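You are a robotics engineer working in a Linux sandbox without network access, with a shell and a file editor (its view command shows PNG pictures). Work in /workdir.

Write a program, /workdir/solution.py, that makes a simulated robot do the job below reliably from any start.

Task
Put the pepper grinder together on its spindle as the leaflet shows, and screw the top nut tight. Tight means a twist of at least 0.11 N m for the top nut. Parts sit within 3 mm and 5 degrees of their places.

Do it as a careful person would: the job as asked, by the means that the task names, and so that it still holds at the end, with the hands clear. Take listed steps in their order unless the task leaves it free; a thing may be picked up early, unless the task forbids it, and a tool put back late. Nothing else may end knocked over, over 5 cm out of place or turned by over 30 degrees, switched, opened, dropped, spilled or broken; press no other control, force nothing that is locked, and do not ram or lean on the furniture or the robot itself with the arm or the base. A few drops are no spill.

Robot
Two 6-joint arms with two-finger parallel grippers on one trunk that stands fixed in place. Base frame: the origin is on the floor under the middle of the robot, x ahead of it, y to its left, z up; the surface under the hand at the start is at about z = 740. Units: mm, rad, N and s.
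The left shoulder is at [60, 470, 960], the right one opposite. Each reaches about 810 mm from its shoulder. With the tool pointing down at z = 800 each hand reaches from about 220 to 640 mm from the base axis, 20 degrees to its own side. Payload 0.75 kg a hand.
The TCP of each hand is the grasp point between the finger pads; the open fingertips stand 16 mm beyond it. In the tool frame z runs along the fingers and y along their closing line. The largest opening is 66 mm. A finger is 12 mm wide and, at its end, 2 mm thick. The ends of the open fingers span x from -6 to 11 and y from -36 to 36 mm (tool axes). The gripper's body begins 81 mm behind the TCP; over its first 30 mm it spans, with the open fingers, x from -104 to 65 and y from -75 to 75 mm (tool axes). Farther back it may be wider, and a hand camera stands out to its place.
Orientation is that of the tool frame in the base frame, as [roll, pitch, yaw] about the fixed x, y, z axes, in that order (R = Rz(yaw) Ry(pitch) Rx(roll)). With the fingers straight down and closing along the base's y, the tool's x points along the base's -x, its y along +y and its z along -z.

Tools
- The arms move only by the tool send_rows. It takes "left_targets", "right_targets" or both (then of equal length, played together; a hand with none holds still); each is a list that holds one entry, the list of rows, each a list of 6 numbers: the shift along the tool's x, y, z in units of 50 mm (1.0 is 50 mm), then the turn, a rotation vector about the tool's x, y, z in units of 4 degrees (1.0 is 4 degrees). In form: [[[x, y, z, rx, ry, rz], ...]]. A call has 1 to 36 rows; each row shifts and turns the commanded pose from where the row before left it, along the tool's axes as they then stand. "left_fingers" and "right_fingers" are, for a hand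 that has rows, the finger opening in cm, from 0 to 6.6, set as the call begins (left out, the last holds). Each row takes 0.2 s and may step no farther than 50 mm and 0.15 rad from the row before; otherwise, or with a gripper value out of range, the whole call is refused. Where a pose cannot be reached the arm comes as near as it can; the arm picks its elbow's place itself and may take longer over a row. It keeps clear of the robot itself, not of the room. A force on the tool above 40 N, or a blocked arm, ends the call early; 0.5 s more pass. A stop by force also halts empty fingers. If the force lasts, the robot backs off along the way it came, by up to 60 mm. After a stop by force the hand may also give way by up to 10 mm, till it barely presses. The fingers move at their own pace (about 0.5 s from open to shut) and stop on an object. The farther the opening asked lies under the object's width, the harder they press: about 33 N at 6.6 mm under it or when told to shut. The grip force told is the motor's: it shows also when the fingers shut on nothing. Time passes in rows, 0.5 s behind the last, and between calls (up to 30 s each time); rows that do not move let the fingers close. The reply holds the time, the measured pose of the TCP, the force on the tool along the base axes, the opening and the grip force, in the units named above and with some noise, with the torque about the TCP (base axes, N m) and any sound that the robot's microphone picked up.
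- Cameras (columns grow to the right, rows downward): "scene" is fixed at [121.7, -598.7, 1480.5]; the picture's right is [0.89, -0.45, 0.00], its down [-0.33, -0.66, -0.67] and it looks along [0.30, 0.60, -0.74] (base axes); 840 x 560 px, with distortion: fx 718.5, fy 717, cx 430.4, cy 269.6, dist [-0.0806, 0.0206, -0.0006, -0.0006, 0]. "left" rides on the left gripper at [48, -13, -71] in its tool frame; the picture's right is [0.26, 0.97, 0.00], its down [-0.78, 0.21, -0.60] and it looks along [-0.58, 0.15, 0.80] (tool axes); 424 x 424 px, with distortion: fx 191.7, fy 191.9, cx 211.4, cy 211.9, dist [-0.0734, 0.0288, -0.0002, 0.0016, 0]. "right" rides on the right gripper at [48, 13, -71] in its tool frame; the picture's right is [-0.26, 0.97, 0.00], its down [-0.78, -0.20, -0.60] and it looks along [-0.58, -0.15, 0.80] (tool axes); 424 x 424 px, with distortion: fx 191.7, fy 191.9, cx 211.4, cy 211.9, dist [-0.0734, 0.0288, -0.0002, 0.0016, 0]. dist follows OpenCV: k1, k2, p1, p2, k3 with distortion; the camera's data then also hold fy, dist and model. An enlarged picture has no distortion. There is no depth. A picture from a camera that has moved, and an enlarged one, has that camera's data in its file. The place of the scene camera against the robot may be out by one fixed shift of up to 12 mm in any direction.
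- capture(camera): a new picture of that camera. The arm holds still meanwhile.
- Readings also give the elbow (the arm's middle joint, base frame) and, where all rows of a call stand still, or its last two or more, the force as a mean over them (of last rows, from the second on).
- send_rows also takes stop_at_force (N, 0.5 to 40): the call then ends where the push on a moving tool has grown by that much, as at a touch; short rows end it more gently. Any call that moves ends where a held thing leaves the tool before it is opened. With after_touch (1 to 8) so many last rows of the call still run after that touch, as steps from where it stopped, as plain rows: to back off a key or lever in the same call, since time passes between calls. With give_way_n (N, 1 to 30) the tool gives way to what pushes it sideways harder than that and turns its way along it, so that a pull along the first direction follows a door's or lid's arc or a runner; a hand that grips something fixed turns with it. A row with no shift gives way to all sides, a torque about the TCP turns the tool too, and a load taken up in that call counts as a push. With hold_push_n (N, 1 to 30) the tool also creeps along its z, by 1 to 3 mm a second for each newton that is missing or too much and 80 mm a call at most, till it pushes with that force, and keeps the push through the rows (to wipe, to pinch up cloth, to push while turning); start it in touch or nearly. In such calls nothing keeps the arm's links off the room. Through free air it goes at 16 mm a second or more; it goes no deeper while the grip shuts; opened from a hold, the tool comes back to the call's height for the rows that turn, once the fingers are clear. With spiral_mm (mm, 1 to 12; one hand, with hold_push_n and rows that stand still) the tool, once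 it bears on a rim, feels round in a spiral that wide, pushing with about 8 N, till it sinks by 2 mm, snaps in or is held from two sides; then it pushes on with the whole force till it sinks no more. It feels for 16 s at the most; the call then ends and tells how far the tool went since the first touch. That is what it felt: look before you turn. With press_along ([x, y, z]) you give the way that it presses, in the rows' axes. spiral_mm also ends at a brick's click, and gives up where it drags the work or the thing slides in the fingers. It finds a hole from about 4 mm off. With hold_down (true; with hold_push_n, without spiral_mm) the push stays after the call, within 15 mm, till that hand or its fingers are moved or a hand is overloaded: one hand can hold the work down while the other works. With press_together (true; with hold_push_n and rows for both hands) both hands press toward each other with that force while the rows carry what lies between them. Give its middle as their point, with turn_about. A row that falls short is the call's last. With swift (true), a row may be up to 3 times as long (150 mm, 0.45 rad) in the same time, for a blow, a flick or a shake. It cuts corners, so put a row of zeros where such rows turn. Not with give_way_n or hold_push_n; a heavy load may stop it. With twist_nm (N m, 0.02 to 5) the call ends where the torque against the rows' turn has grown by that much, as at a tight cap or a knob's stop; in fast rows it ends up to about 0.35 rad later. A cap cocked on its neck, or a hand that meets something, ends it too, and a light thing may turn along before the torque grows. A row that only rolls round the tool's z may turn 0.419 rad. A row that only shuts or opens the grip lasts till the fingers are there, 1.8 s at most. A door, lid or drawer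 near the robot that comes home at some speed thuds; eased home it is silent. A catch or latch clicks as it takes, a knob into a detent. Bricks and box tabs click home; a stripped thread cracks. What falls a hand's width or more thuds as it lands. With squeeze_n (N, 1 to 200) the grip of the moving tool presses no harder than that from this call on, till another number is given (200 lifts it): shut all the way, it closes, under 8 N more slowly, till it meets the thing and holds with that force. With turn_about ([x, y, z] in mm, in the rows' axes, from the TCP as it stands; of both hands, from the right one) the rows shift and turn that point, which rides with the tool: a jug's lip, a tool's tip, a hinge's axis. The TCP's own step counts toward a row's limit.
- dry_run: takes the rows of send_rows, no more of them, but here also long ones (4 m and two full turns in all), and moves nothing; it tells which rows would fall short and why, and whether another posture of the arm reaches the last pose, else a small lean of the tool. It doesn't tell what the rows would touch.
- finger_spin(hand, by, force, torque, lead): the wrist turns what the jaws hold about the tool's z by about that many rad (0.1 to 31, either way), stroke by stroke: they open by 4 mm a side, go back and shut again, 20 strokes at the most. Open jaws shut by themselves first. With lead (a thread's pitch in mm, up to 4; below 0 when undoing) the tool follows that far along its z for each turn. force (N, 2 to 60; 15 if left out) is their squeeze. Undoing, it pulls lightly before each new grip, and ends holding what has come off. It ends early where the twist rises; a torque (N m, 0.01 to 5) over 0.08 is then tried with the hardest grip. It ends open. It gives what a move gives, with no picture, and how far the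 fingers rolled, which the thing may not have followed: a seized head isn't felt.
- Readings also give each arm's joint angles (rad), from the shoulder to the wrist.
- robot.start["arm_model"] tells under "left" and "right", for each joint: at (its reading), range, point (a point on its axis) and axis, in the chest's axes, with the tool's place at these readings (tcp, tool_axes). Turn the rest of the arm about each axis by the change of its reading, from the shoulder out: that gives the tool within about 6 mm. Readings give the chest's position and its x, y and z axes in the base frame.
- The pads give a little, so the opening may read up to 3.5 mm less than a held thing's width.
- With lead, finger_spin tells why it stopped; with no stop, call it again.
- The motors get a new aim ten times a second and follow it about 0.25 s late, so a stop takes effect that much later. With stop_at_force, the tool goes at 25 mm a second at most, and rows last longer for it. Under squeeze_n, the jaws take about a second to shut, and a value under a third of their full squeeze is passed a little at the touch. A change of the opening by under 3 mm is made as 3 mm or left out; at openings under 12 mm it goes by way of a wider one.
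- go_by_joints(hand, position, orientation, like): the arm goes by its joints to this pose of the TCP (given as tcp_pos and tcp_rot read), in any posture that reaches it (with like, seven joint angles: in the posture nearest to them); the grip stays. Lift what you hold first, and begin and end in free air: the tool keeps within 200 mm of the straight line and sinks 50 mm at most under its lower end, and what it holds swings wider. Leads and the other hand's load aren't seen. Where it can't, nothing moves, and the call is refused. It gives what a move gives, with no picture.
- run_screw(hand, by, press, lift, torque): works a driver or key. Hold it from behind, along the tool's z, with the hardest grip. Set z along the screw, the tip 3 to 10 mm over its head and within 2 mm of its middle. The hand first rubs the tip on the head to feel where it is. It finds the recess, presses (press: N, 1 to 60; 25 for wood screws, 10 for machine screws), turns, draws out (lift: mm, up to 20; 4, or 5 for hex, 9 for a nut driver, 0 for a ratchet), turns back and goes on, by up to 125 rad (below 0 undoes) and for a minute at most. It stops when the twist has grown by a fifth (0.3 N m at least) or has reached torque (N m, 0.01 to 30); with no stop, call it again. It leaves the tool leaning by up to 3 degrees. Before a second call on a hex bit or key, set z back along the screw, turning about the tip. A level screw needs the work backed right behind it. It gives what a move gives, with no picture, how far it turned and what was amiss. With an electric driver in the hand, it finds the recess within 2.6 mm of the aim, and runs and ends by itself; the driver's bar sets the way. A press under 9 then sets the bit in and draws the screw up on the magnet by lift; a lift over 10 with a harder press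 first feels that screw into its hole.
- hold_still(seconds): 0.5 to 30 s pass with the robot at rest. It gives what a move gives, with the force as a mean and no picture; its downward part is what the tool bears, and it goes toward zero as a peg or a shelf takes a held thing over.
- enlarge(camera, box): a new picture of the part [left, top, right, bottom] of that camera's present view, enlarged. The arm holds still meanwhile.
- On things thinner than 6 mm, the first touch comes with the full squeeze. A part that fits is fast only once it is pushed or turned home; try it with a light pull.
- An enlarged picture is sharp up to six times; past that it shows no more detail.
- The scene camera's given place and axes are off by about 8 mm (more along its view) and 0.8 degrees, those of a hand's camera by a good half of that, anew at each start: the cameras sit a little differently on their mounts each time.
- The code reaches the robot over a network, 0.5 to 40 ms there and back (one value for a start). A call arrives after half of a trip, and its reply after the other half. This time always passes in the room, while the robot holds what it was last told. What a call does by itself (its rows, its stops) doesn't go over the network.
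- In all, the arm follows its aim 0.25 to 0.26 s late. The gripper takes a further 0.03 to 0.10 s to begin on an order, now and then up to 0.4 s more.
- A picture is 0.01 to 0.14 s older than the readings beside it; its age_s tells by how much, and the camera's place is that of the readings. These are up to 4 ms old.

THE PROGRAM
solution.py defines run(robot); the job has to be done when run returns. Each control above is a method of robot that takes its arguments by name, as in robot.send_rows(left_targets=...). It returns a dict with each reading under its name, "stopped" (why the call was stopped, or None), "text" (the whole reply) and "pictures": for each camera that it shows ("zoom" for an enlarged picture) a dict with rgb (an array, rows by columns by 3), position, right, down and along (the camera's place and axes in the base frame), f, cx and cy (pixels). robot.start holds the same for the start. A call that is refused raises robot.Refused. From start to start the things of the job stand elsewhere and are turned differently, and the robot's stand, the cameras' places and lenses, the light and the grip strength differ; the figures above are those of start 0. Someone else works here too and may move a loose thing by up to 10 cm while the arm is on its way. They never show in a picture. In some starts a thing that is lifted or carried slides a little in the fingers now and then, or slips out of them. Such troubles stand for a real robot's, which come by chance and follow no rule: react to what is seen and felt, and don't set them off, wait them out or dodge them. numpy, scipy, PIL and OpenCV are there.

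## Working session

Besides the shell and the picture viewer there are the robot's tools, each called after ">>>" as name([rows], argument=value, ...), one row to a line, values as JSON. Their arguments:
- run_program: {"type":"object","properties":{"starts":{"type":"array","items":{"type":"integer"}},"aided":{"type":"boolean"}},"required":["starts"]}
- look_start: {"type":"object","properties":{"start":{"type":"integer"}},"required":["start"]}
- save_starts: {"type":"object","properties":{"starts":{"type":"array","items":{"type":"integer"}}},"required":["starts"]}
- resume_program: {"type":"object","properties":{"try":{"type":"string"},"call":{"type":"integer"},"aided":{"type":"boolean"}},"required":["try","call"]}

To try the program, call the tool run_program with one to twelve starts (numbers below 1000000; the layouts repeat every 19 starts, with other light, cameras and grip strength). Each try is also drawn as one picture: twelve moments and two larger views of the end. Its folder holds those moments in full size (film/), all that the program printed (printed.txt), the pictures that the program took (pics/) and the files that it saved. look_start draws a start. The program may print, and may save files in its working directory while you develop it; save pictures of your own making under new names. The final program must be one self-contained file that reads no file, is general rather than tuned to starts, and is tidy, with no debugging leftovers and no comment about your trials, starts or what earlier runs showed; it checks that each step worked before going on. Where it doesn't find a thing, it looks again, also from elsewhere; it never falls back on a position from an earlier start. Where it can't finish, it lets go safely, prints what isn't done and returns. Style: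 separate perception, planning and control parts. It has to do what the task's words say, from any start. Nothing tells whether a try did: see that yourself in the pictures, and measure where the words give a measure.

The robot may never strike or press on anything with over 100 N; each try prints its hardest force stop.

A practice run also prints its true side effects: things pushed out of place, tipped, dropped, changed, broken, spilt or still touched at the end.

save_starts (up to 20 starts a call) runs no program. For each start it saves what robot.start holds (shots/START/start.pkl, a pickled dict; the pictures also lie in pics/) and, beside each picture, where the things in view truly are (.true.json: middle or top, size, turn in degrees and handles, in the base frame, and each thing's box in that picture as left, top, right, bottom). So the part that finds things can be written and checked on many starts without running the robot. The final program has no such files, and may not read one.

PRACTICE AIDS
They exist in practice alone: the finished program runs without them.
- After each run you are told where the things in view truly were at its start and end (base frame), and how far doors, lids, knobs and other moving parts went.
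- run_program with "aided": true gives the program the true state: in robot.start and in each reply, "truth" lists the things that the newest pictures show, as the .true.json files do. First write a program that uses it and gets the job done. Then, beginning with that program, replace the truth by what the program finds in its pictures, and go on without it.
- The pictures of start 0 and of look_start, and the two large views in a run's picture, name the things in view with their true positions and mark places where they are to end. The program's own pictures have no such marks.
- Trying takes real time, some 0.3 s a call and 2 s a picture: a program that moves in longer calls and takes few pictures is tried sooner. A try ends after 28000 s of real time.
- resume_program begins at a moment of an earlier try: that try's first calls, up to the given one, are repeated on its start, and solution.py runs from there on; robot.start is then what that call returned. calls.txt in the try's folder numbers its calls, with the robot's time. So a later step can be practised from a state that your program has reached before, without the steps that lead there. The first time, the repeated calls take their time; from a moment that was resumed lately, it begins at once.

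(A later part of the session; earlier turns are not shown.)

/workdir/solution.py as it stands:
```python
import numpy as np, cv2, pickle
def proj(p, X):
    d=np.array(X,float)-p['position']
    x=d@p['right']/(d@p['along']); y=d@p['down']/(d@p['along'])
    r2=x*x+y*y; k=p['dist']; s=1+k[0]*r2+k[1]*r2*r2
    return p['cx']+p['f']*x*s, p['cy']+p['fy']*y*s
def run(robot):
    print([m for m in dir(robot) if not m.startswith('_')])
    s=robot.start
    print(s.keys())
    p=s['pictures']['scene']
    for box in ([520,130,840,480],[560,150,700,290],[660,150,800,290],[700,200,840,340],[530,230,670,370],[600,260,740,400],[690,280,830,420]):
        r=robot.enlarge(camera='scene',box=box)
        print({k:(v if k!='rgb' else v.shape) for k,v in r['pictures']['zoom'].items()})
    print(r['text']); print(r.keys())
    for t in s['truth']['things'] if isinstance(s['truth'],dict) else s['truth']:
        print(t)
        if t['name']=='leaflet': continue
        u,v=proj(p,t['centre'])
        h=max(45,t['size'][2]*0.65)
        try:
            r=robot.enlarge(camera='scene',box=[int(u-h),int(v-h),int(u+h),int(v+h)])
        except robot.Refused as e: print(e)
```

View /workdir/view/a.png

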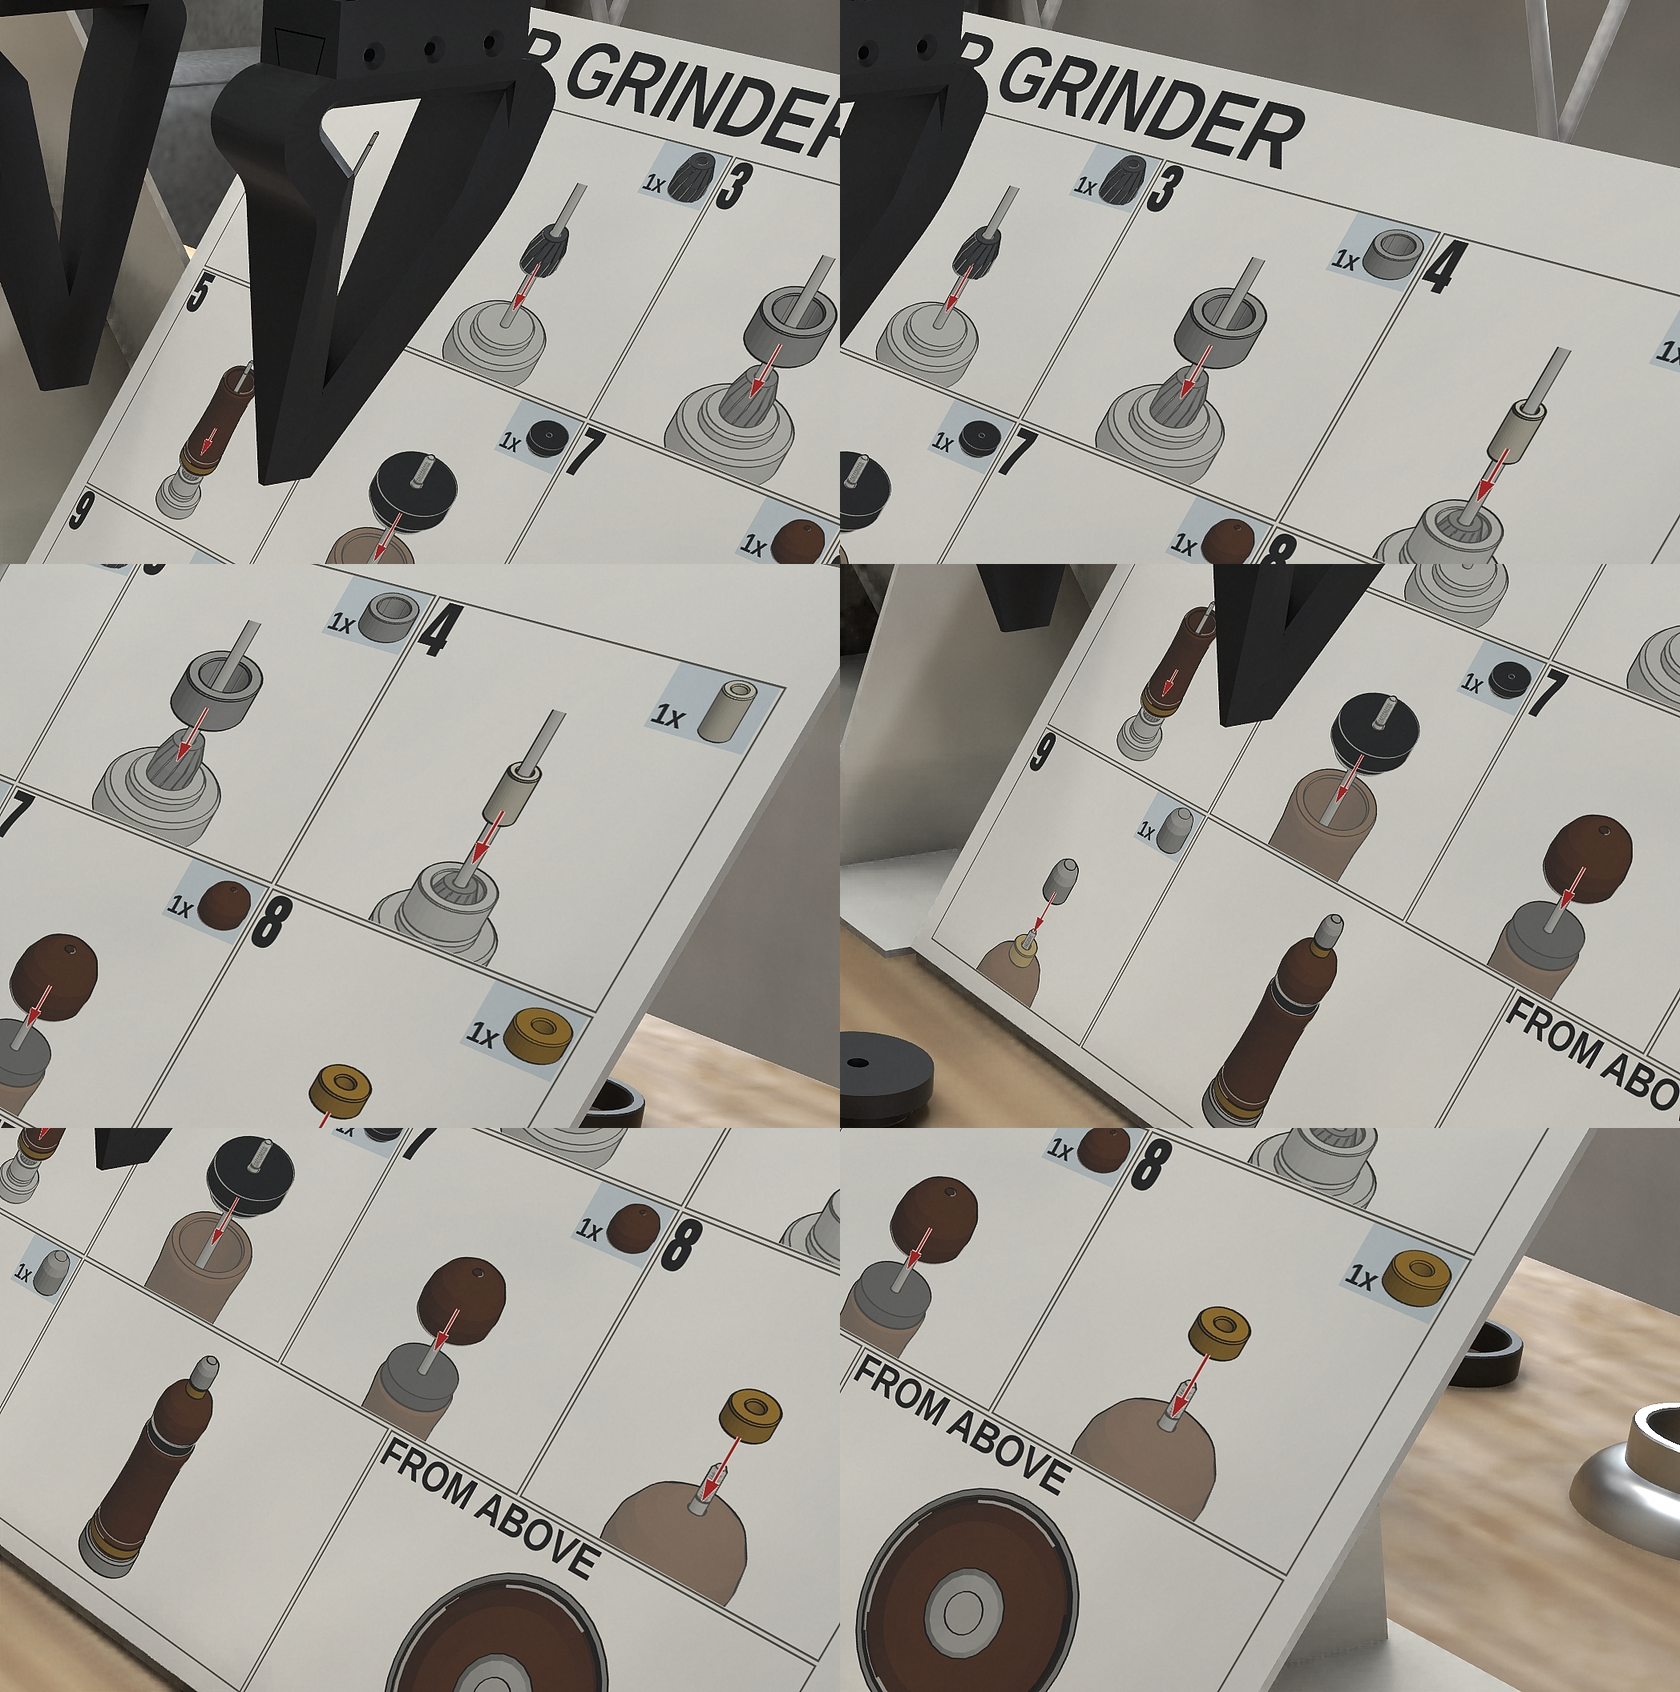

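View /workdir/view/b.png

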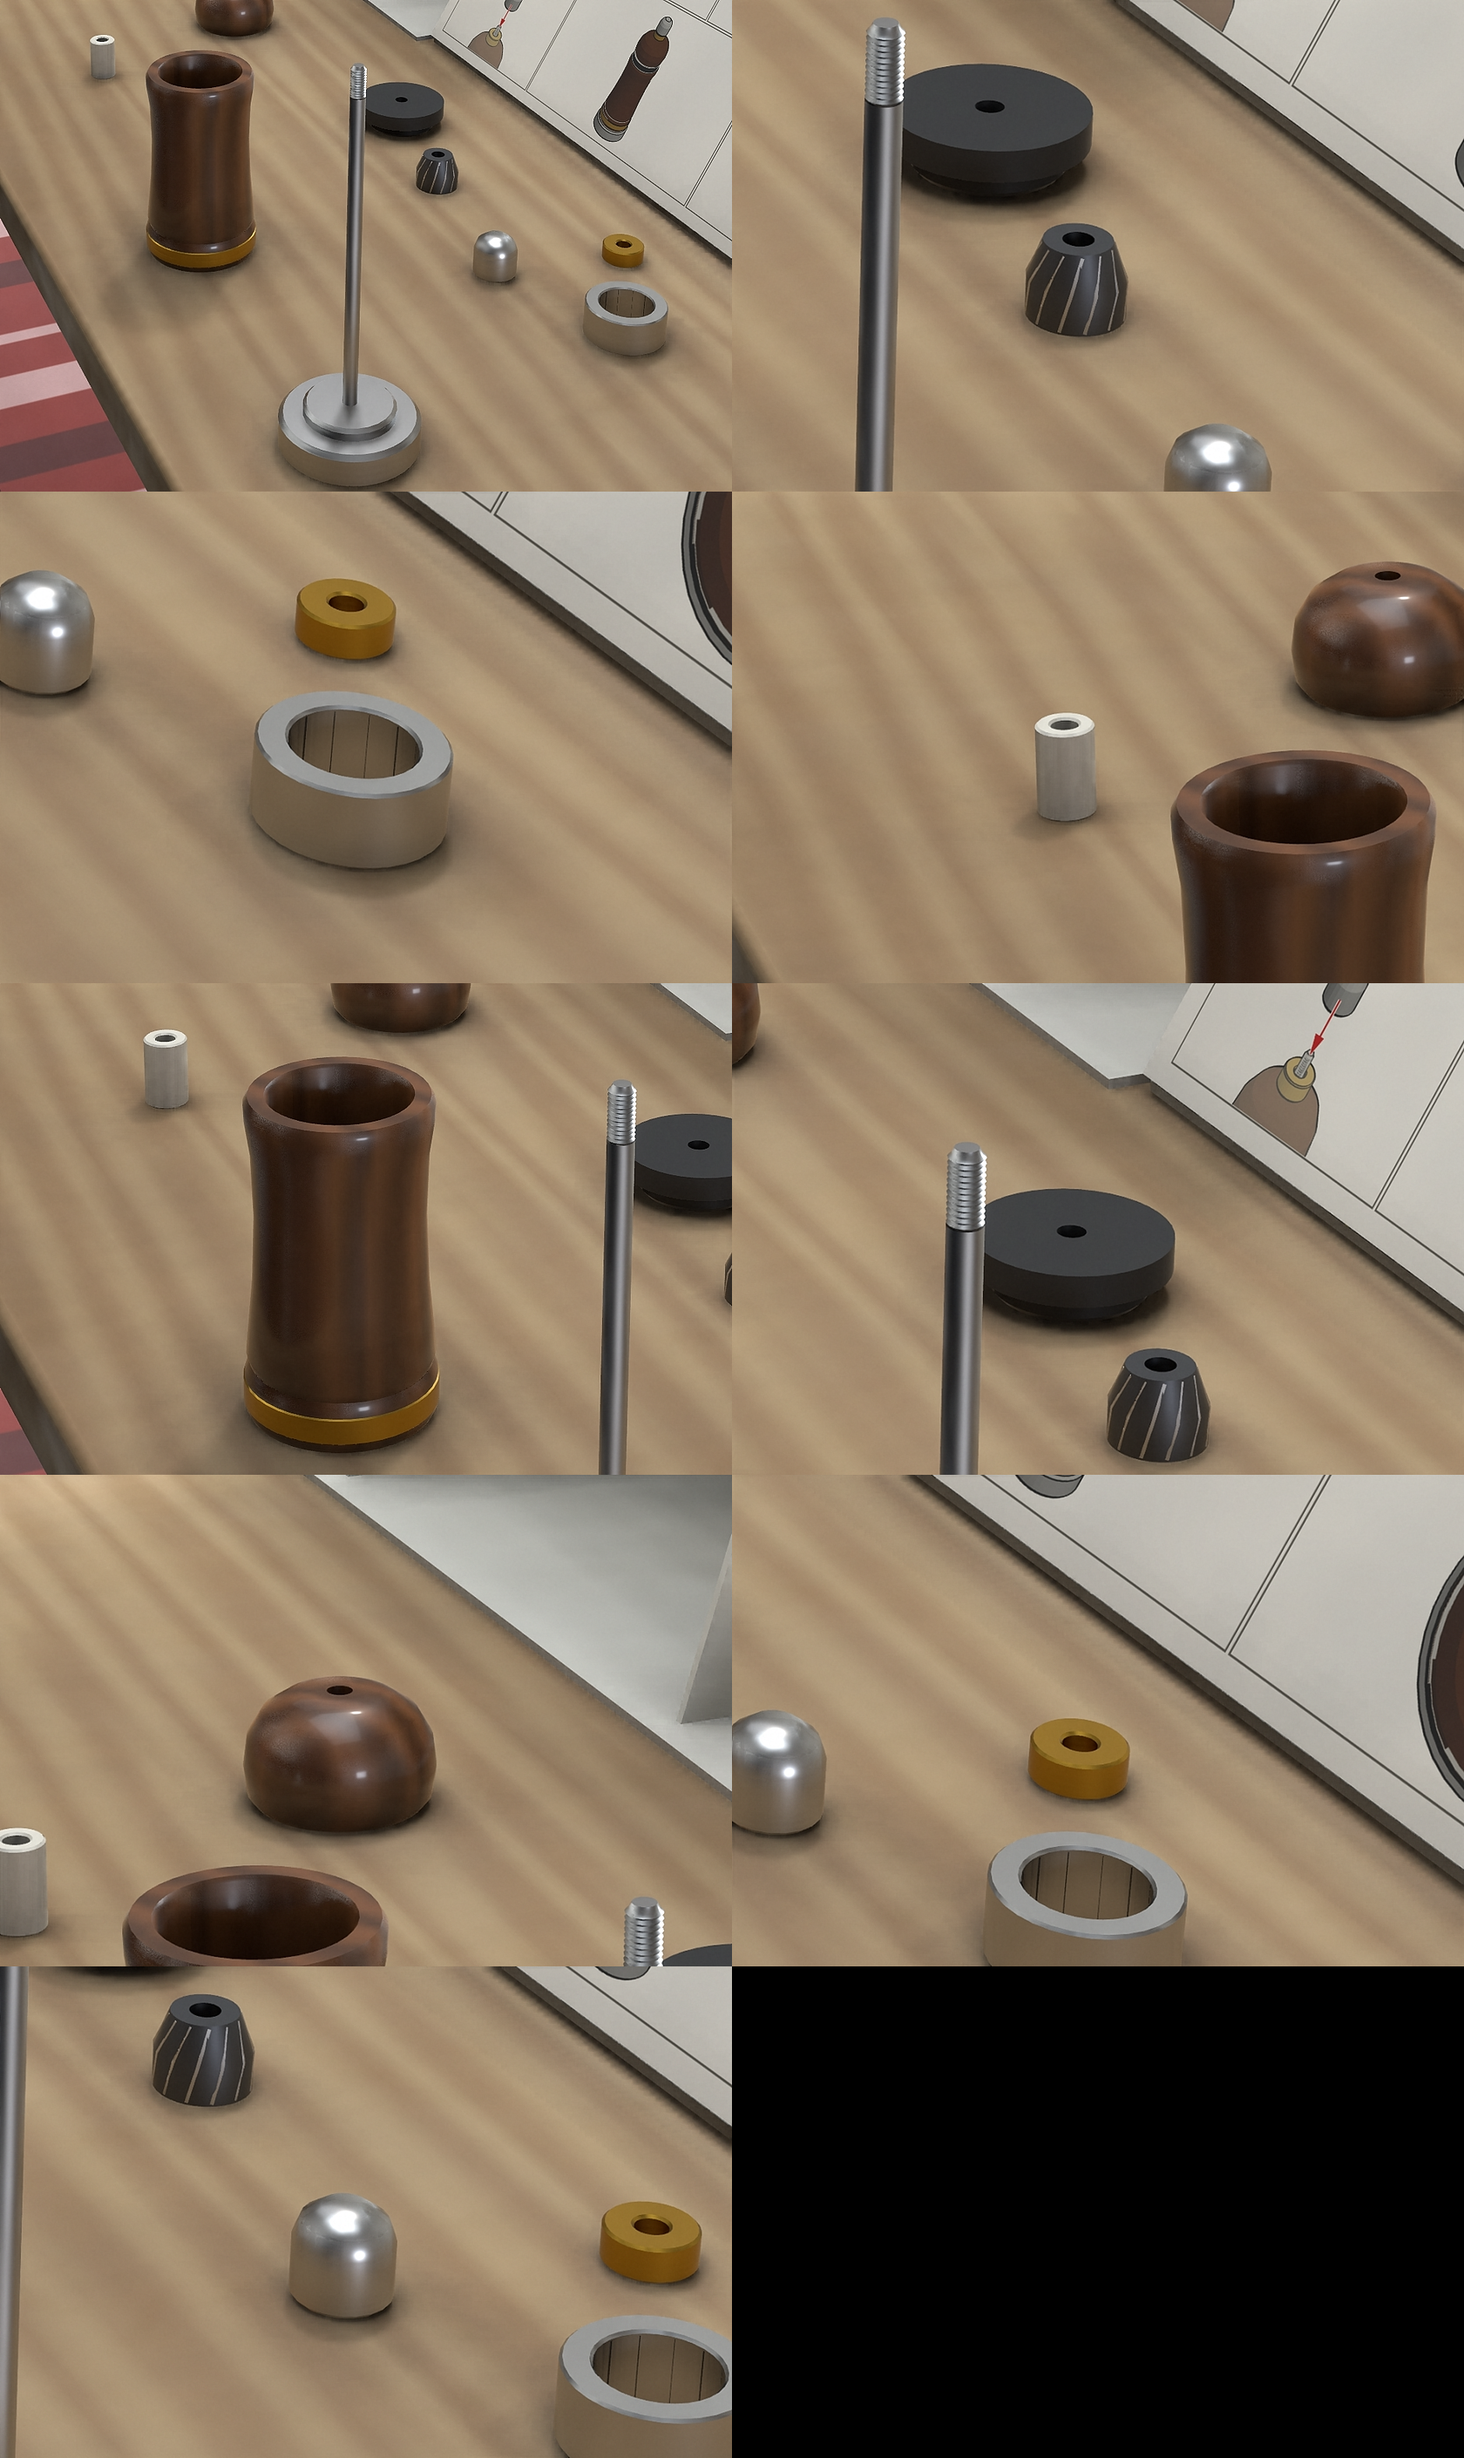

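```bash
cd /workdir; mkdir -p dev; cat > dev/base.py <<'EOF'
import numpy as np, cv2, pickle, time
from scipy.spatial.transform import Rotation as Rot
np.set_printoptions(precision=2,suppress=True,linewidth=170)
DOWN=np.diag([-1.,1,-1])
def Rz(a): return Rot.from_euler('z',a,degrees=True).as_matrix()
def Ry(a): return Rot.from_euler('y',a,degrees=True).as_matrix()
def Rx(a): return Rot.from_euler('x',a,degrees=True).as_matrix()
LOG=[]
def strip(r):
    o={k:v for k,v in r.items() if k!='pictures'}
    o['pictures']={c:{k:v for k,v in p.items() if k!='rgb'} for c,p in r.get('pictures',{}).items()}
    return o
class Arm:
    def __init__(s,robot,side):
        s.robot=robot; s.side=side; s.last=robot.start
        s.p,s.R=s.read()
    def read(s):
        return np.array(s.last[s.side+'_tcp_pos']),Rot.from_euler('xyz',s.last[s.side+'_tcp_rot']).as_matrix()
    def rows(s,p,R,step=30,ang=0.12,n=None):
        p=np.array(p,float)
        rv=Rot.from_matrix(s.R.T@R).as_rotvec()
        if n is None: n=int(max(1,np.ceil(np.linalg.norm(p-s.p)/step),np.ceil(np.linalg.norm(rv)/ang)))
        out=[];Rc=s.R
        for i in range(n):
            out.append([float(v) for v in np.r_[Rc.T@(p-s.p)/n/50,np.degrees(rv/n)/4]])
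            Rc=Rc@Rot.from_rotvec(rv/n).as_matrix()
        return out
    def go(s,p=None,R=None,fingers=None,step=30,n=None,still=0,tag='',quiet=False,**kw):
        p=s.p if p is None else np.array(p,float); R=s.R if R is None else R
        rows=s.rows(p,R,step,n=n)+[[0.]*6]*still
        a={s.side+'_targets':[rows]}
        if fingers is not None: a[s.side+'_fingers']=fingers/10
        t=time.time()
        s.last=s.robot.send_rows(**a,**kw)
        s.p,s.R=p,R
        LOG.append(dict(kind='go',side=s.side,p=p,R=R,tag=tag,r=strip(s.last)))
        if not quiet: s.show(tag)
        return s.last
    def show(s,tag=''):
        mp,mR=s.read(); L=s.last
        print(tag,s.side,'t',L['time_s'],'cmd',s.p,'err',mp-s.p,'rot',np.degrees(Rot.from_matrix(mR@s.R.T).as_rotvec()),'F',L[s.side+'_contact_force'],'op',L[s.side+'_opening'],L[s.side+'_finger_force'],L['stopped'] or '')
def shot(robot,cam,box=None,tag=''):
    r=robot.capture(camera=cam) if box is None else robot.enlarge(camera=cam,box=[int(b) for b in box])
    p=r['pictures'][cam if box is None else 'zoom']
    LOG.append(dict(kind='pic',cam=cam,box=box,tag=tag,r=strip(r),pic=p))
    return p
def save(robot):
    pickle.dump(dict(start=robot.start,log=LOG),open('log.pkl','wb'))
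def truth(r):
    return {t['name']:t for t in r['truth']}
EOF
cat > dev/e1.py <<'EOF'
def run(robot):
    T=truth(robot.start)
    a=Arm(robot,'right')
    t0=time.time()
    r=a.go([380,-200,1000],DOWN,tag='first'); print(r['text'], r['pictures'].keys())
    for i in range(3): a.go(tag='zero')
    r=robot.hold_still(seconds=2); a.last=r; a.show('hold')
    for ax in range(3):
        for sg in (1,-1):
            for i in range(10):
                d=np.zeros(3); d[ax]=sg*1.5
                a.go(a.p+d,tag=f'ax{ax} {sg}')
    print(time.time()-t0)
    shot(robot,'right'); shot(robot,'right',[0,0,424,424]); shot(robot,'right',[106,106,318,318]); shot(robot,'scene')
    a.go([365,-232,960],DOWN,tag='above')
    shot(robot,'right'); shot(robot,'right',[141,70,283,212]);shot(robot,'right',[177,120,247,190])
    a.go(fingers=0,still=3)
    shot(robot,'right'); shot(robot,'right',[141,141,283,283]); shot(robot,'scene')
    print(time.time()-t0)
    for l in LOG:
        if l['kind']=='pic': print({k:(v if k!='rgb' else v.shape) for k,v in l['pic'].items()}, l['r']['text'][:200])
    save(robot)
EOF
cat dev/base.py dev/e1.py > solution.py
```

```text
(no output)
```

>>> run_program(starts=[0], aided=true)

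```text
start 0: the program ran to its end; ended at 52 s after 77 calls; force stops 0; side effects: none; picture: runs/003_start0/film.png
truly, at the start (base frame, mm): pepper grinder foot middle [365.0, -232.0, 823.0], turned 71.0 degrees; cone burr middle [375.0, 82.0, 749.0], turned -31.0 degrees; ring burr middle [383.0, 151.0, 748.0], turned 47.0 degrees; spindle bush middle [439.0, 180.0, 752.0], turned -103.0 degrees; pepper grinder barrel middle [354.0, -19.0, 787.0], turned 121.0 degrees; spindle guide middle [459.0, -281.0, 747.0], turned -118.0 degrees; pepper grinder head middle [455.0, -135.0, 756.0], turned -163.0 degrees; brass collar middle [534.0, 24.0, 744.0], turned -46.0 degrees; top nut middle [462.0, -17.0, 750.0], turned 127.0 degrees; leaflet middle [674.0, -165.0, 873.0], turned -90.0 degrees
truly, at the end (base frame, mm): pepper grinder foot middle [365.0, -232.0, 823.0], turned 71.0 degrees; cone burr middle [375.0, 82.0, 749.0], turned -31.0 degrees; ring burr middle [383.0, 151.0, 748.0], turned 47.0 degrees; spindle bush middle [439.0, 180.0, 752.0], turned -103.0 degrees; pepper grinder barrel middle [354.0, -19.0, 787.0], turned 121.0 degrees; spindle guide middle [459.0, -281.0, 747.0], turned -118.0 degrees; pepper grinder head middle [455.0, -135.0, 756.0], turned -163.0 degrees; brass collar middle [534.0, 24.0, 744.0], turned -46.0 degrees; top nut middle [462.0, -17.0, 750.0], turned 127.0 degrees; leaflet middle [674.0, -165.0, 873.0], turned -90.0 degrees
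, 3)} 0.95 times; it has an f, cx and cy of its own
{'position': array([ 332.5, -186.3, 1069.7]), 'right': array([ 0.25,  0.97, -0.  ]), 'down': array([ 0.78, -0.2 ,  0.59]), 'along': array([ 0.57, -0.15, -0.8 ]), 'f': 369.2, 'cx': 211.6, 'cy': 211.6, 'age_s': 0.128, 'rgb': (424, 424, 3)} 1.93 times; it has an f, cx and cy of its own
{'position': array([ 121.7, -598.7, 1480.5]), 'right': array([ 0.89, -0.45,  0.  ]), 'down': array([-0.33, -0.66, -0.67]), 'along': array([ 0.3 ,  0.6 , -0.74]), 'f': 718.5, 'cx': 430.4, 'cy': 269.6, 'fy': 717.0, 'dist': array([-0.08,  0.02, -0.  , -0.  ,  0.  ]), 'model': 'radial', 'age_s': 0.128, 'rgb': (560, 840, 3)} taken
{'position': array([ 316.5, -217.3, 1027.4]), 'right': array([ 0.26,  0.97, -0.01]), 'down': array([ 0.78, -0.2 ,  0.59]), 'along': array([ 0.57, -0.16, -0.81]), 'f': 191.7, 'cx': 211.4, 'cy': 211.9, 'fy': 191.9, 'dist': array([-0.07,  0.03, -0.  ,  0.  ,  0.  ]), 'model': 'radial', 'age_s': 0.127, 'rgb': (424, 424, 3)} taken
{'position': array([ 316.3, -217.4, 1027.3]), 'right': array([ 0.25,  0.97, -0.01]), 'down': array([ 0.78, -0.2 ,  0.59]), 'along': array([ 0.57, -0.16, -0.81]), 'f': 550.4, 'cx': 211.0, 'cy': 423.7, 'age_s': 0.123, 'rgb': (424, 424, 3)} 2.87 times; it has an f, cx and cy of its own
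{'position': array([ 316.3, -217.4, 1027.2]), 'right': array([ 0.25,  0.97, -0.01]), 'down': array([ 0.78, -0.2 ,  0.59]), 'along': array([ 0.57, -0.16, -0.81]), 'f': 1135.2, 'cx': 209.2, 'cy': 553.6, 'age_s': 0.11, 'rgb': (424, 424, 3)} 5.92 times; it has an f, cx and cy of its own
{'position': array([ 316.1, -217.9, 1027.3]), 'right': array([ 0.25,  0.97, -0.01]), 'down': array([ 0.78, -0.2 ,  0.59]), 'along': array([ 0.57, -0.16, -0.81]), 'f': 191.7, 'cx': 211.4, 'cy': 211.9, 'fy': 191.9, 'dist': array([-0.07,  0.03, -0.  ,  0.  ,  0.  ]), 'model': 'radial', 'age_s': 0.118, 'rgb': (424, 424, 3)} taken
{'position': array([ 316.1, -217.9, 1027.3]), 'right': array([ 0.25,  0.97, -0.01]), 'down': array([ 0.78, -0.2 ,  0.59]), 'along': array([ 0.57, -0.16, -0.81]), 'f': 561.6, 'cx': 210.7, 'cy': 211.5, 'age_s': 0.104, 'rgb': (424, 424, 3)} 2.93 times; it has an f, cx and cy of its own
{'position': array([ 121.7, -598.7, 1480.5]), 'right': array([ 0.89, -0.45,  0.  ]), 'down': array([-0.33, -0.66, -0.67]), 'along': array([ 0.3 ,  0.6 , -0.74]), 'f': 718.5, 'cx': 430.4, 'cy': 269.6, 'fy': 717.0, 'dist': array([-0.08,  0.02, -0.  , -0.  ,  0.  ]), 'model': 'radial', 'age_s': 0.115, 'rgb': (560, 840, 3)} taken
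```

```bash
cd /workdir; d=$(ls -d runs/* | tail -1); echo $d; cut -c1-420 $d/printed.txt; ls $d $d/pics
```

```text
runs/003_start0
first right t 1.4 cmd [ 380. -200. 1000.] err [-0.2 -0.4  4.7] rot [ 0.21 -0.23  0.02] F [1.6, 1.9, 3.9] op 66.0 0.0 
time_s: 1.4
left_tcp_pos: [278.1, 76.8, 1068.1]
left_tcp_rot: [3.129, -0.009, 3.135]
left_contact_force: [-0.7, 1.4, -1.8]
left_torque: [-0.18, -0.01, 0.01]
left_opening: 66.0
left_finger_force: 0.0
left_joint angles: [1.063, 0.339, 0.0, 1.08, 0.002, 1.737, 1.056]
left_elbow: [136.1, 333.9, 1222.9]
right_tcp_pos: [379.8, -200.4, 1004.7]
right_tcp_rot: [3.138, 0.004, 3.142]
right_contact_force: [1.6, 1.9, 3.9]
right_torque: [-0.13, 0.19, -0.01]
right_opening: 66.0
right_finger_force: 0.0
right_joint angles: [0.7, 0.206, 0.0, 1.489, 0.002, 1.442, 0.698]
right_elbow: [152.0, -392.9, 1241.1]
right joints allow a turn about the tool's z of: [2.269, -3.665]
chest position: [-0.1, 0.1, 960.1]
chest axes: [[1.0, 0.0, 0.0], [0.0, 1.0, 0.0], [0.0, 0.0, 1.0]] dict_keys([])
zero right t 2.1 cmd [ 380. -200. 1000.] err [ 0.  -0.4  2.3] rot [ 0.32 -0.29  0.02] F [2.5, 2.4, 4.2] op 66.0 0.0 
zero right t 2.8 cmd [ 380. -200. 1000.] err [-0.1 -0.4  2.1] rot [ 0.32 -0.29  0.02] F [2.9, 0.8, 3.2] op 66.0 0.0 
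zero right t 3.5 cmd [ 380. -200. 1000.] err [-0.1 -0.5  2. ] rot [ 0.32 -0.29  0.02] F [2.3, 2.1, 3.0] op 66.0 0.0 
hold right t 6.0 cmd [ 380. -200. 1000.] err [-0.2 -0.6  1.5] rot [ 0.21 -0.23  0.02] F [1.8, 1.9, 2.9] op 66.0 0.1 
ax0 1 right t 6.8 cmd [ 381.5 -200.  1000. ] err [-1.7 -0.6  1.5] rot [ 0.21 -0.23  0.09] F [-6.7, -3.8, -1.7] op 66.0 0.0 
ax0 1 right t 7.5 cmd [ 383. -200. 1000.] err [-2.4 -0.4  0.2] rot [ 0.21 -0.11  0.21] F [-8.0, -6.0, -3.3] op 66.0 0.2 
ax0 1 right t 8.2 cmd [ 384.5 -200.  1000. ] err [-2.7  0.   0.2] rot [ 0.21 -0.11  0.21] F [-8.9, -6.2, -2.8] op 66.0 0.2 
ax0 1 right t 8.9 cmd [ 386. -200. 1000.] err [-1.6 -0.7  0. ] rot [ 0.21 -0.23  0.09] F [-8.6, -6.8, -3.1] op 66.0 0.0 
ax0 1 right t 9.7 cmd [ 387.5 -200.  1000. ] err [-2.4 -0.3 -0.1] rot [ 0.21 -0.23  0.09] F [-7.8, -7.5, -4.1] op 66.0 0.0 
ax0 1 right t 10.4 cmd [ 389. -200. 1000.] err [-2.5  0.2  0.3] rot [ 0.21 -0.23  0.21] F [-8.7, -7.0, -3.1] op 66.0 0.1 
ax0 1 right t 11.1 cmd [ 390.5 -200.  1000. ] err [-1.6  0.1  1.1] rot [ 0.21 -0.23  0.09] F [-9.0, -6.6, -2.9] op 66.0 0.1 
ax0 1 right t 11.8 cmd [ 392. -200. 1000.] err [-2.2  0.5  1.1] rot [ 0.21 -0.23  0.21] F [-9.9, -7.3, -3.2] op 66.0 0.2 
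ax0 1 right t 12.6 cmd [ 393.5 -200.  1000. ] err [-1.7  0.5  0.8] rot [ 0.21 -0.23  0.21] F [-9.5, -7.4, -2.8] op 66.0 0.1 
ax0 1 right t 13.3 cmd [ 395. -200. 1000.] err [-2.7  0.1  0.6] rot [ 0.21 -0.23  0.21] F [-8.3, -7.5, -3.5] op 66.0 0.0 
ax0 -1 right t 14.0 cmd [ 393.5 -200.  1000. ] err [-1.2  0.   0.7] rot [ 0.09 -0.11  0.21] F [-9.1, -6.9, -3.8] op 66.0 0.0 
ax0 -1 right t 14.7 cmd [ 392. -200. 1000.] err [0.3 0.  0.8] rot [ 0.09 -0.11  0.21] F [-4.9, -4.6, -2.8] op 66.0 0.0 
ax0 -1 right t 15.5 cmd [ 390.5 -200.  1000. ] err [1.6 0.2 0.6] rot [ 0.09 -0.11  0.21] F [4.7, 3.4, 3.7] op 66.0 0.0 
ax0 -1 right t 16.2 cmd [ 389. -200. 1000.] err [ 1.6  0.1 -0.8] rot [-0.09  0.11  0.21] F [6.9, 5.4, 2.4] op 66.0 0.0 
ax0 -1 right t 16.9 cmd [ 387.5 -200.  1000. ] err [ 1.5 -0.3 -3.4] rot [-0.21  0.29  0.21] F [9.1, 6.4, 2.2] op 66.0 0.1 
ax0 -1 right t 17.6 cmd [ 386. -200. 1000.] err [ 1.8  0.5 -4.3] rot [-0.32  0.4   0.21] F [7.5, 6.6, 1.3] op 66.0 0.1 
ax0 -1 right t 18.4 cmd [ 384.5 -200.  1000. ] err [ 2.4 -0.2 -5.3] rot [-0.38  0.57  0.09] F [9.8, 8.9, 1.5] op 66.0 0.1 
ax0 -1 right t 19.1 cmd [ 383. -200. 1000.] err [ 2.1 -0.1 -6.4] rot [-0.49  0.69  0.21] F [11.8, 9.4, 2.2] op 66.0 0.0 
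ax0 -1 right t 19.8 cmd [ 381.5 -200.  1000. ] err [ 2.2  0.6 -5.8] rot [-0.49  0.69  0.21] F [11.2, 8.9, 1.1] op 66.0 0.1 
ax0 -1 right t 20.5 cmd [ 380. -200. 1000.] err [ 2.7  0.  -5.3] rot [-0.49  0.57  0.09] F [10.5, 9.1, 1.5] op 66.0 0.1 
ax1 1 right t 21.2 cmd [ 380.  -198.5 1000. ] err [ 1.7 -0.4 -5.3] rot [-0.49  0.57  0.21] F [6.0, 4.9, -1.5] op 66.0 0.0 
ax1 1 right t 22.0 cmd [ 380. -197. 1000.] err [ 0.9 -0.7 -5.2] rot [-0.38  0.57  0.21] F [3.3, 2.7, -1.2] op 66.0 0.0 
ax1 1 right t 22.7 cmd [ 380.  -195.5 1000. ] err [-0.4 -1.2 -5.3] rot [-0.38  0.57  0.21] F [0.3, 1.1, -3.6] op 66.0 0.1 
ax1 1 right t 23.4 cmd [ 380. -194. 1000.] err [-0.5 -1.3 -3.7] rot [-0.32  0.51  0.26] F [-3.6, -2.5, -4.8] op 66.0 0.0 
ax1 1 right t 24.1 cmd [ 380.  -192.5 1000. ] err [-0.4 -1.7 -2.8] rot [-0.21  0.29  0.21] F [-3.1, -4.1, -3.8] op 66.0 0.0 
ax1 1 right t 24.9 cmd [ 380. -191. 1000.] err [ 0.4 -1.5 -0.1] rot [0.03 0.11 0.21] F [-6.0, -6.8, -3.7] op 66.0 0.1 
ax1 1 right t 25.6 cmd [ 380.  -189.5 1000. ] err [-0.2 -1.9  0.7] rot [0.09 0.   0.21] F [-7.6, -6.4, -4.2] op 66.0 0.1 
ax1 1 right t 26.3 cmd [ 380. -188. 1000.] err [ 0.9 -1.6  1.9] rot [ 0.21 -0.11  0.21] F [-8.1, -7.6, -2.9] op 66.0 0.0 
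ax1 1 right t 27.0 cmd [ 380.  -186.5 1000. ] err [ 0.5 -2.4  1.2] rot [0.09 0.   0.21] F [-6.6, -7.3, -2.6] op 66.0 0.0 
ax1 1 right t 27.8 cmd [ 380. -185. 1000.] err [-0.3 -2.6  1.1] rot [0.09 0.   0.09] F [-7.9, -7.3, -3.5] op 66.0 0.1 
ax1 -1 right t 28.5 cmd [ 380.  -186.5 1000. ] err [-0.4 -0.9  1.1] rot [0.09 0.   0.09] F [-5.6, -5.3, -0.9] op 66.0 0.0 
ax1 -1 right t 29.2 cmd [ 380. -188. 1000.] err [-0.4  0.7  1.1] rot [0.09 0.   0.09] F [-3.8, -2.5, -0.3] op 66.0 0.1 
ax1 -1 right t 29.9 cmd [ 380.  -189.5 1000. ] err [-0.4  2.   0.9] rot [0.09 0.   0.09] F [4.0, 4.7, 3.5] op 66.0 0.2 
ax1 -1 right t 30.7 cmd [ 380. -191. 1000.] err [ 0.2  1.5 -0.5] rot [0.02 0.11 0.09] F [5.1, 5.0, 3.0] op 66.0 0.0 
ax1 -1 right t 31.4 cmd [ 380.  -192.5 1000. ] err [ 0.8  1.4 -1.6] rot [-0.09  0.17  0.09] F [6.0, 5.9, 3.1] op 66.0 0.1 
ax1 -1 right t 32.1 cmd [ 380. -194. 1000.] err [ 0.3  2.2 -2.7] rot [-0.32  0.4   0.21] F [8.0, 6.9, 1.9] op 66.0 0.1 
ax1 -1 right t 32.9 cmd [ 380.  -195.5 1000. ] err [ 0.6  2.  -3.6] rot [-0.32  0.52  0.21] F [8.7, 9.1, 2.4] op 66.0 0.0 
ax1 -1 right t 33.6 cmd [ 380. -197. 1000.] err [ 0.9  2.1 -5.2] rot [-0.38  0.63  0.21] F [9.7, 8.9, 2.4] op 66.0 0.1 
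ax1 -1 right t 34.3 cmd [ 380.  -198.5 1000. ] err [ 0.6  2.2 -5.9] rot [-0.49  0.69  0.21] F [11.1, 9.2, 1.5] op 66.0 0.1 
ax1 -1 right t 35.0 cmd [ 380. -200. 1000.] err [ 1.3  2.  -5.7] rot [-0.49  0.63  0.21] F [10.2, 8.8, 1.4] op 66.0 0.1 
ax2 1 right t 35.8 cmd [ 380.  -200.  1001.5] err [ 1.2  1.2 -6.8] rot [-0.38  0.63  0.09] F [9.4, 7.1, -0.9] op 66.0 0.1 
ax2 1 right t 36.5 cmd [ 380. -200. 1003.] err [ 1.   1.  -8.1] rot [-0.38  0.63  0.09] F [7.1, 6.9, -1.4] op 66.0 0.0 
ax2 1 right t 37.2 cmd [ 380.  -200.  1004.5] err [ 0.   0.2 -8.6] rot [-0.61  0.92  0.1 ] F [2.8, 2.8, -5.0] op 66.0 0.1 
ax2 1 right t 37.9 cmd [ 380. -200. 1006.] err [-0.1  0.1 -9. ] rot [-0.61  0.92  0.1 ] F [2.0, 1.7, -5.8] op 66.0 0.0 
ax2 1 right t 38.6 cmd [ 380.  -200.  1007.5] err [-0.6 -0.1 -9.3] rot [-0.72  0.92  0.1 ] F [1.9, 2.1, -5.9] op 66.0 0.1 
ax2 1 right t 39.4 cmd [ 380. -200. 1009.] err [-0.3  0.1 -9.4] rot [-0.61  0.92  0.1 ] F [1.8, 0.6, -5.5] op 66.0 0.1 
ax2 1 right t 40.1 cmd [ 380.  -200.  1010.5] err [ 0.   0.1 -9.4] rot [-0.61  0.92  0.1 ] F [1.8, 1.7, -5.9] op 66.0 0.0 
ax2 1 right t 40.8 cmd [ 380. -200. 1012.] err [-0.8 -0.3 -9.6] rot [-0.72  0.92  0.1 ] F [3.1, 2.5, -6.1] op 66.0 0.0 
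ax2 1 right t 41.5 cmd [ 380.  -200.  1013.5] err [-0.3 -0.3 -8.9] rot [-0.72  0.92  0.1 ] F [1.7, 1.3, -5.6] op 66.0 0.1 
ax2 1 right t 42.3 cmd [ 380. -200. 1015.] err [-0.1  0.  -8.6] rot [-0.61  0.92  0.1 ] F [0.6, 0.9, -4.4] op 66.0 0.1 
ax2 -1 right t 43.0 cmd [ 380.  -200.  1013.5] err [-0.1  0.1 -6.9] rot [-0.61  0.8   0.1 ] F [7.3, 7.0, 0.6] op 66.0 0.0 
ax2 -1 right t 43.7 cmd [ 380. -200. 1012.] err [ 0.4  0.4 -5.3] rot [-0.55  0.69  0.09] F [4.1, 4.1, 0.5] op 66.0 0.0 
ax2 -1 right t 44.4 cmd [ 380.  -200.  1010.5] err [ 0.7  0.8 -4. ] rot [-0.26  0.52  0.09] F [9.6, 7.7, 1.7] op 66.0 0.0 
ax2 -1 right t 45.2 cmd [ 380. -200. 1009.] err [ 0.7  0.8 -3.5] rot [-0.26  0.52  0.09] F [9.3, 8.6, 1.8] op 66.0 0.0 
ax2 -1 right t 45.9 cmd [ 380.  -200.  1007.5] err [ 1.   1.2 -2.6] rot [-0.21  0.4   0.09] F [8.1, 7.4, 2.2] op 66.0 0.1 
ax2 -1 right t 46.6 cmd [ 380. -200. 1006.] err [ 0.8  1.  -2.4] rot [-0.21  0.4   0.09] F [9.2, 6.3, 2.9] op 66.0 0.0 
ax2 -1 right t 47.3 cmd [ 380.  -200.  1004.5] err [ 1.   1.  -1.6] rot [-0.09  0.29  0.09] F [6.8, 5.2, 2.7] op 66.0 0.1 
ax2 -1 right t 48.1 cmd [ 380. -200. 1003.] err [ 0.9  0.7 -2.4] rot [-0.21  0.29  0.09] F [7.1, 6.0, 2.6] op 66.0 0.0 
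ax2 -1 right t 48.8 cmd [ 380.  -200.  1001.5] err [ 1.2  0.9 -1.1] rot [-0.09  0.17  0.09] F [6.6, 5.9, 3.5] op 66.0 0.1 
ax2 -1 right t 49.5 cmd [ 380. -200. 1000.] err [ 0.7  0.7 -0.9] rot [-0.09  0.29  0.09] F [5.2, 4.9, 2.0] op 66.0 0.0 
40.465147495269775
above right t 50.5 cmd [ 365. -232.  960.] err [-0.7  1.  -3.5] rot [-0.44  0.57  0.09] F [9.6, 8.9, -1.3] op 66.0 0.0 
 right t 52.3 cmd [ 365. -232.  960.] err [-0.9  0.5 -3.8] rot [-0.32  0.57  0.15] F [6.7, 4.9, -2.7] op 0.0 25.0 
47.067784547805786
{'position': array([ 332.5, -186.3, 1069.7]), 'right': array([ 0.25,  0.97, -0.  ]), 'down': array([ 0.78, -0.2 ,  0.59]), 'along': array([ 0.57, -0.15, -0.8 ]), 'f': 191.7, 'cx': 211.4, 'cy': 211.9, 'fy': 191.9, 'dist': array([-0.07,  0.03, -0.  ,  0.  ,  0.  ]), 'model': 'radial', 'age_s': 0.121, 'rgb': (424, 424, 3)} taken
{'position': array([ 332.5, -186.3, 1069.7]), 'right': array([ 0.25,  0.97, -0.  ]), 'down': array([ 0.78, -0.2 ,  0.59]), 'along': array([ 0.57, -0.15, -0.8 ]), 'f': 182.8, 'cx': 212.5, 'cy': 211.7, 'age_s': 0.118, 'rgb': (424, 424, 3)} 0.95 times; it has an f, cx and cy of its own
{'position': array([ 332.5, -186.3, 1069.7]), 'right': array([ 0.25,  0.97, -0.  ]), 'down': array([ 0.78, -0.2 ,  0.59]), 'along': array([ 0.57, -0.15, -0.8 ]), 'f': 369.2, 'cx': 211.6, 'cy': 211.6, 'age_s': 0.128, 'rgb': (424, 424, 3)} 1.93 times; it has an f, cx and cy of its own
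{'position': array([ 121.7, -598.7, 1480.5]), 'right': array([ 0.89, -0.45,  0.  ]), 'down': array([-0.33, -0.66, -0.67]), 'along': array([ 0.3 ,  0.6 , -0.74]), 'f': 718.5, 'cx': 430.4, 'cy': 269.6, 'fy': 717.0, 'dist': array([-0.08,  0.02, -0.  , -0.  ,  0.  ]), 'model': 'radial', 'age_s': 0.128, 'rgb': (560, 840, 3)} taken
{'position': array([ 316.5, -217.3, 1027.4]), 'right': array([ 0.26,  0.97, -0.01]), 'down': array([ 0.78, -0.2 ,  0.59]), 'along': array([ 0.57, -0.16, -0.81]), 'f': 191.7, 'cx': 211.4, 'cy': 211.9, 'fy': 191.9, 'dist': array([-0.07,  0.03, -0.  ,  0.  ,  0.  ]), 'model': 'radial', 'age_s': 0.127, 'rgb': (424, 424, 3)} taken
{'position': array([ 316.3, -217.4, 1027.3]), 'right': array([ 0.25,  0.97, -0.01]), 'down': array([ 0.78, -0.2 ,  0.59]), 'along': array([ 0.57, -0.16, -0.81]), 'f': 550.4, 'cx': 211.0, 'cy': 423.7, 'age_s': 0.123, 'rgb': (424, 424, 3)} 2.87 times; it has an f, cx and cy of its own
{'position': array([ 316.3, -217.4, 1027.2]), 'right': array([ 0.25,  0.97, -0.01]), 'down': array([ 0.78, -0.2 ,  0.59]), 'along': array([ 0.57, -0.16, -0.81]), 'f': 1135.2, 'cx': 209.2, 'cy': 553.6, 'age_s': 0.11, 'rgb': (424, 424, 3)} 5.92 times; it has an f, cx and cy of its own
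{'position': array([ 316.1, -217.9, 1027.3]), 'right': array([ 0.25,  0.97, -0.01]), 'down': array([ 0.78, -0.2 ,  0.59]), 'along': array([ 0.57, -0.16, -0.81]), 'f': 191.7, 'cx': 211.4, 'cy': 211.9, 'fy': 191.9, 'dist': array([-0.07,  0.03, -0.  ,  0.  ,  0.  ]), 'model': 'radial', 'age_s': 0.118, 'rgb': (424, 424, 3)} taken
{'position': array([ 316.1, -217.9, 1027.3]), 'right': array([ 0.25,  0.97, -0.01]), 'down': array([ 0.78, -0.2 ,  0.59]), 'along': array([ 0.57, -0.16, -0.81]), 'f': 561.6, 'cx': 210.7, 'cy': 211.5, 'age_s': 0.104, 'rgb': (424, 424, 3)} 2.93 times; it has an f, cx and cy of its own
{'position': array([ 121.7, -598.7, 1480.5]), 'right': array([ 0.89, -0.45,  0.  ]), 'down': array([-0.33, -0.66, -0.67]), 'along': array([ 0.3 ,  0.6 , -0.74]), 'f': 718.5, 'cx': 430.4, 'cy': 269.6, 'fy': 717.0, 'dist': array([-0.08,  0.02, -0.  , -0.  ,  0.  ]), 'model': 'radial', 'age_s': 0.115, 'rgb': (560, 840, 3)} taken
runs/003_start0:
calls.txt
film
film.png
log.pkl
pics
printed.txt
solution.py

runs/003_start0/pics:
000_left.json
000_left.png
000_right.json
000_right.png
000_scene.json
000_scene.png
075_right.json
075_right.png
076_zoom.json
076_zoom.png
077_zoom.json
077_zoom.png
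078_scene.json
078_scene.png
080_right.json
080_right.png
081_zoom.json
081_zoom.png
082_zoom.json
082_zoom.png
084_right.json
084_right.png
085_zoom.json
085_zoom.png
086_scene.json
086_scene.png
```

```bash
cd /workdir; cat > dev/sheet.py <<'EOF'
import sys,glob
from PIL import Image, ImageDraw
def sheet(fs,out,c=3,size=None):
    ims=[Image.open(x).convert('RGB') if isinstance(x,str) else Image.fromarray(x) for x in fs]
    if size: ims=[i.resize((size,int(size*i.height/i.width)),Image.LANCZOS) for i in ims]
    w=max(i.width for i in ims);h=max(i.height for i in ims)
    W=Image.new('RGB',(w*c,h*((len(ims)+c-1)//c)))
    for i,m in enumerate(ims):
        if isinstance(fs[i],str): ImageDraw.Draw(m).text((3,3),fs[i].split('/')[-1],fill=(0,255,0))
        W.paste(m,((i%c)*w,(i//c)*h))
    W.save(out)
if __name__=='__main__':
    sheet(sys.argv[4:],sys.argv[1],int(sys.argv[2]),int(sys.argv[3]) or None)
EOF
d=runs/003_start0/pics; python3 dev/sheet.py view/a.png 3 560 $d/{075_right,076_zoom,077_zoom,080_right,081_zoom,082_zoom,084_right,085_zoom,086_scene}.png
```

```text
(no output)
```

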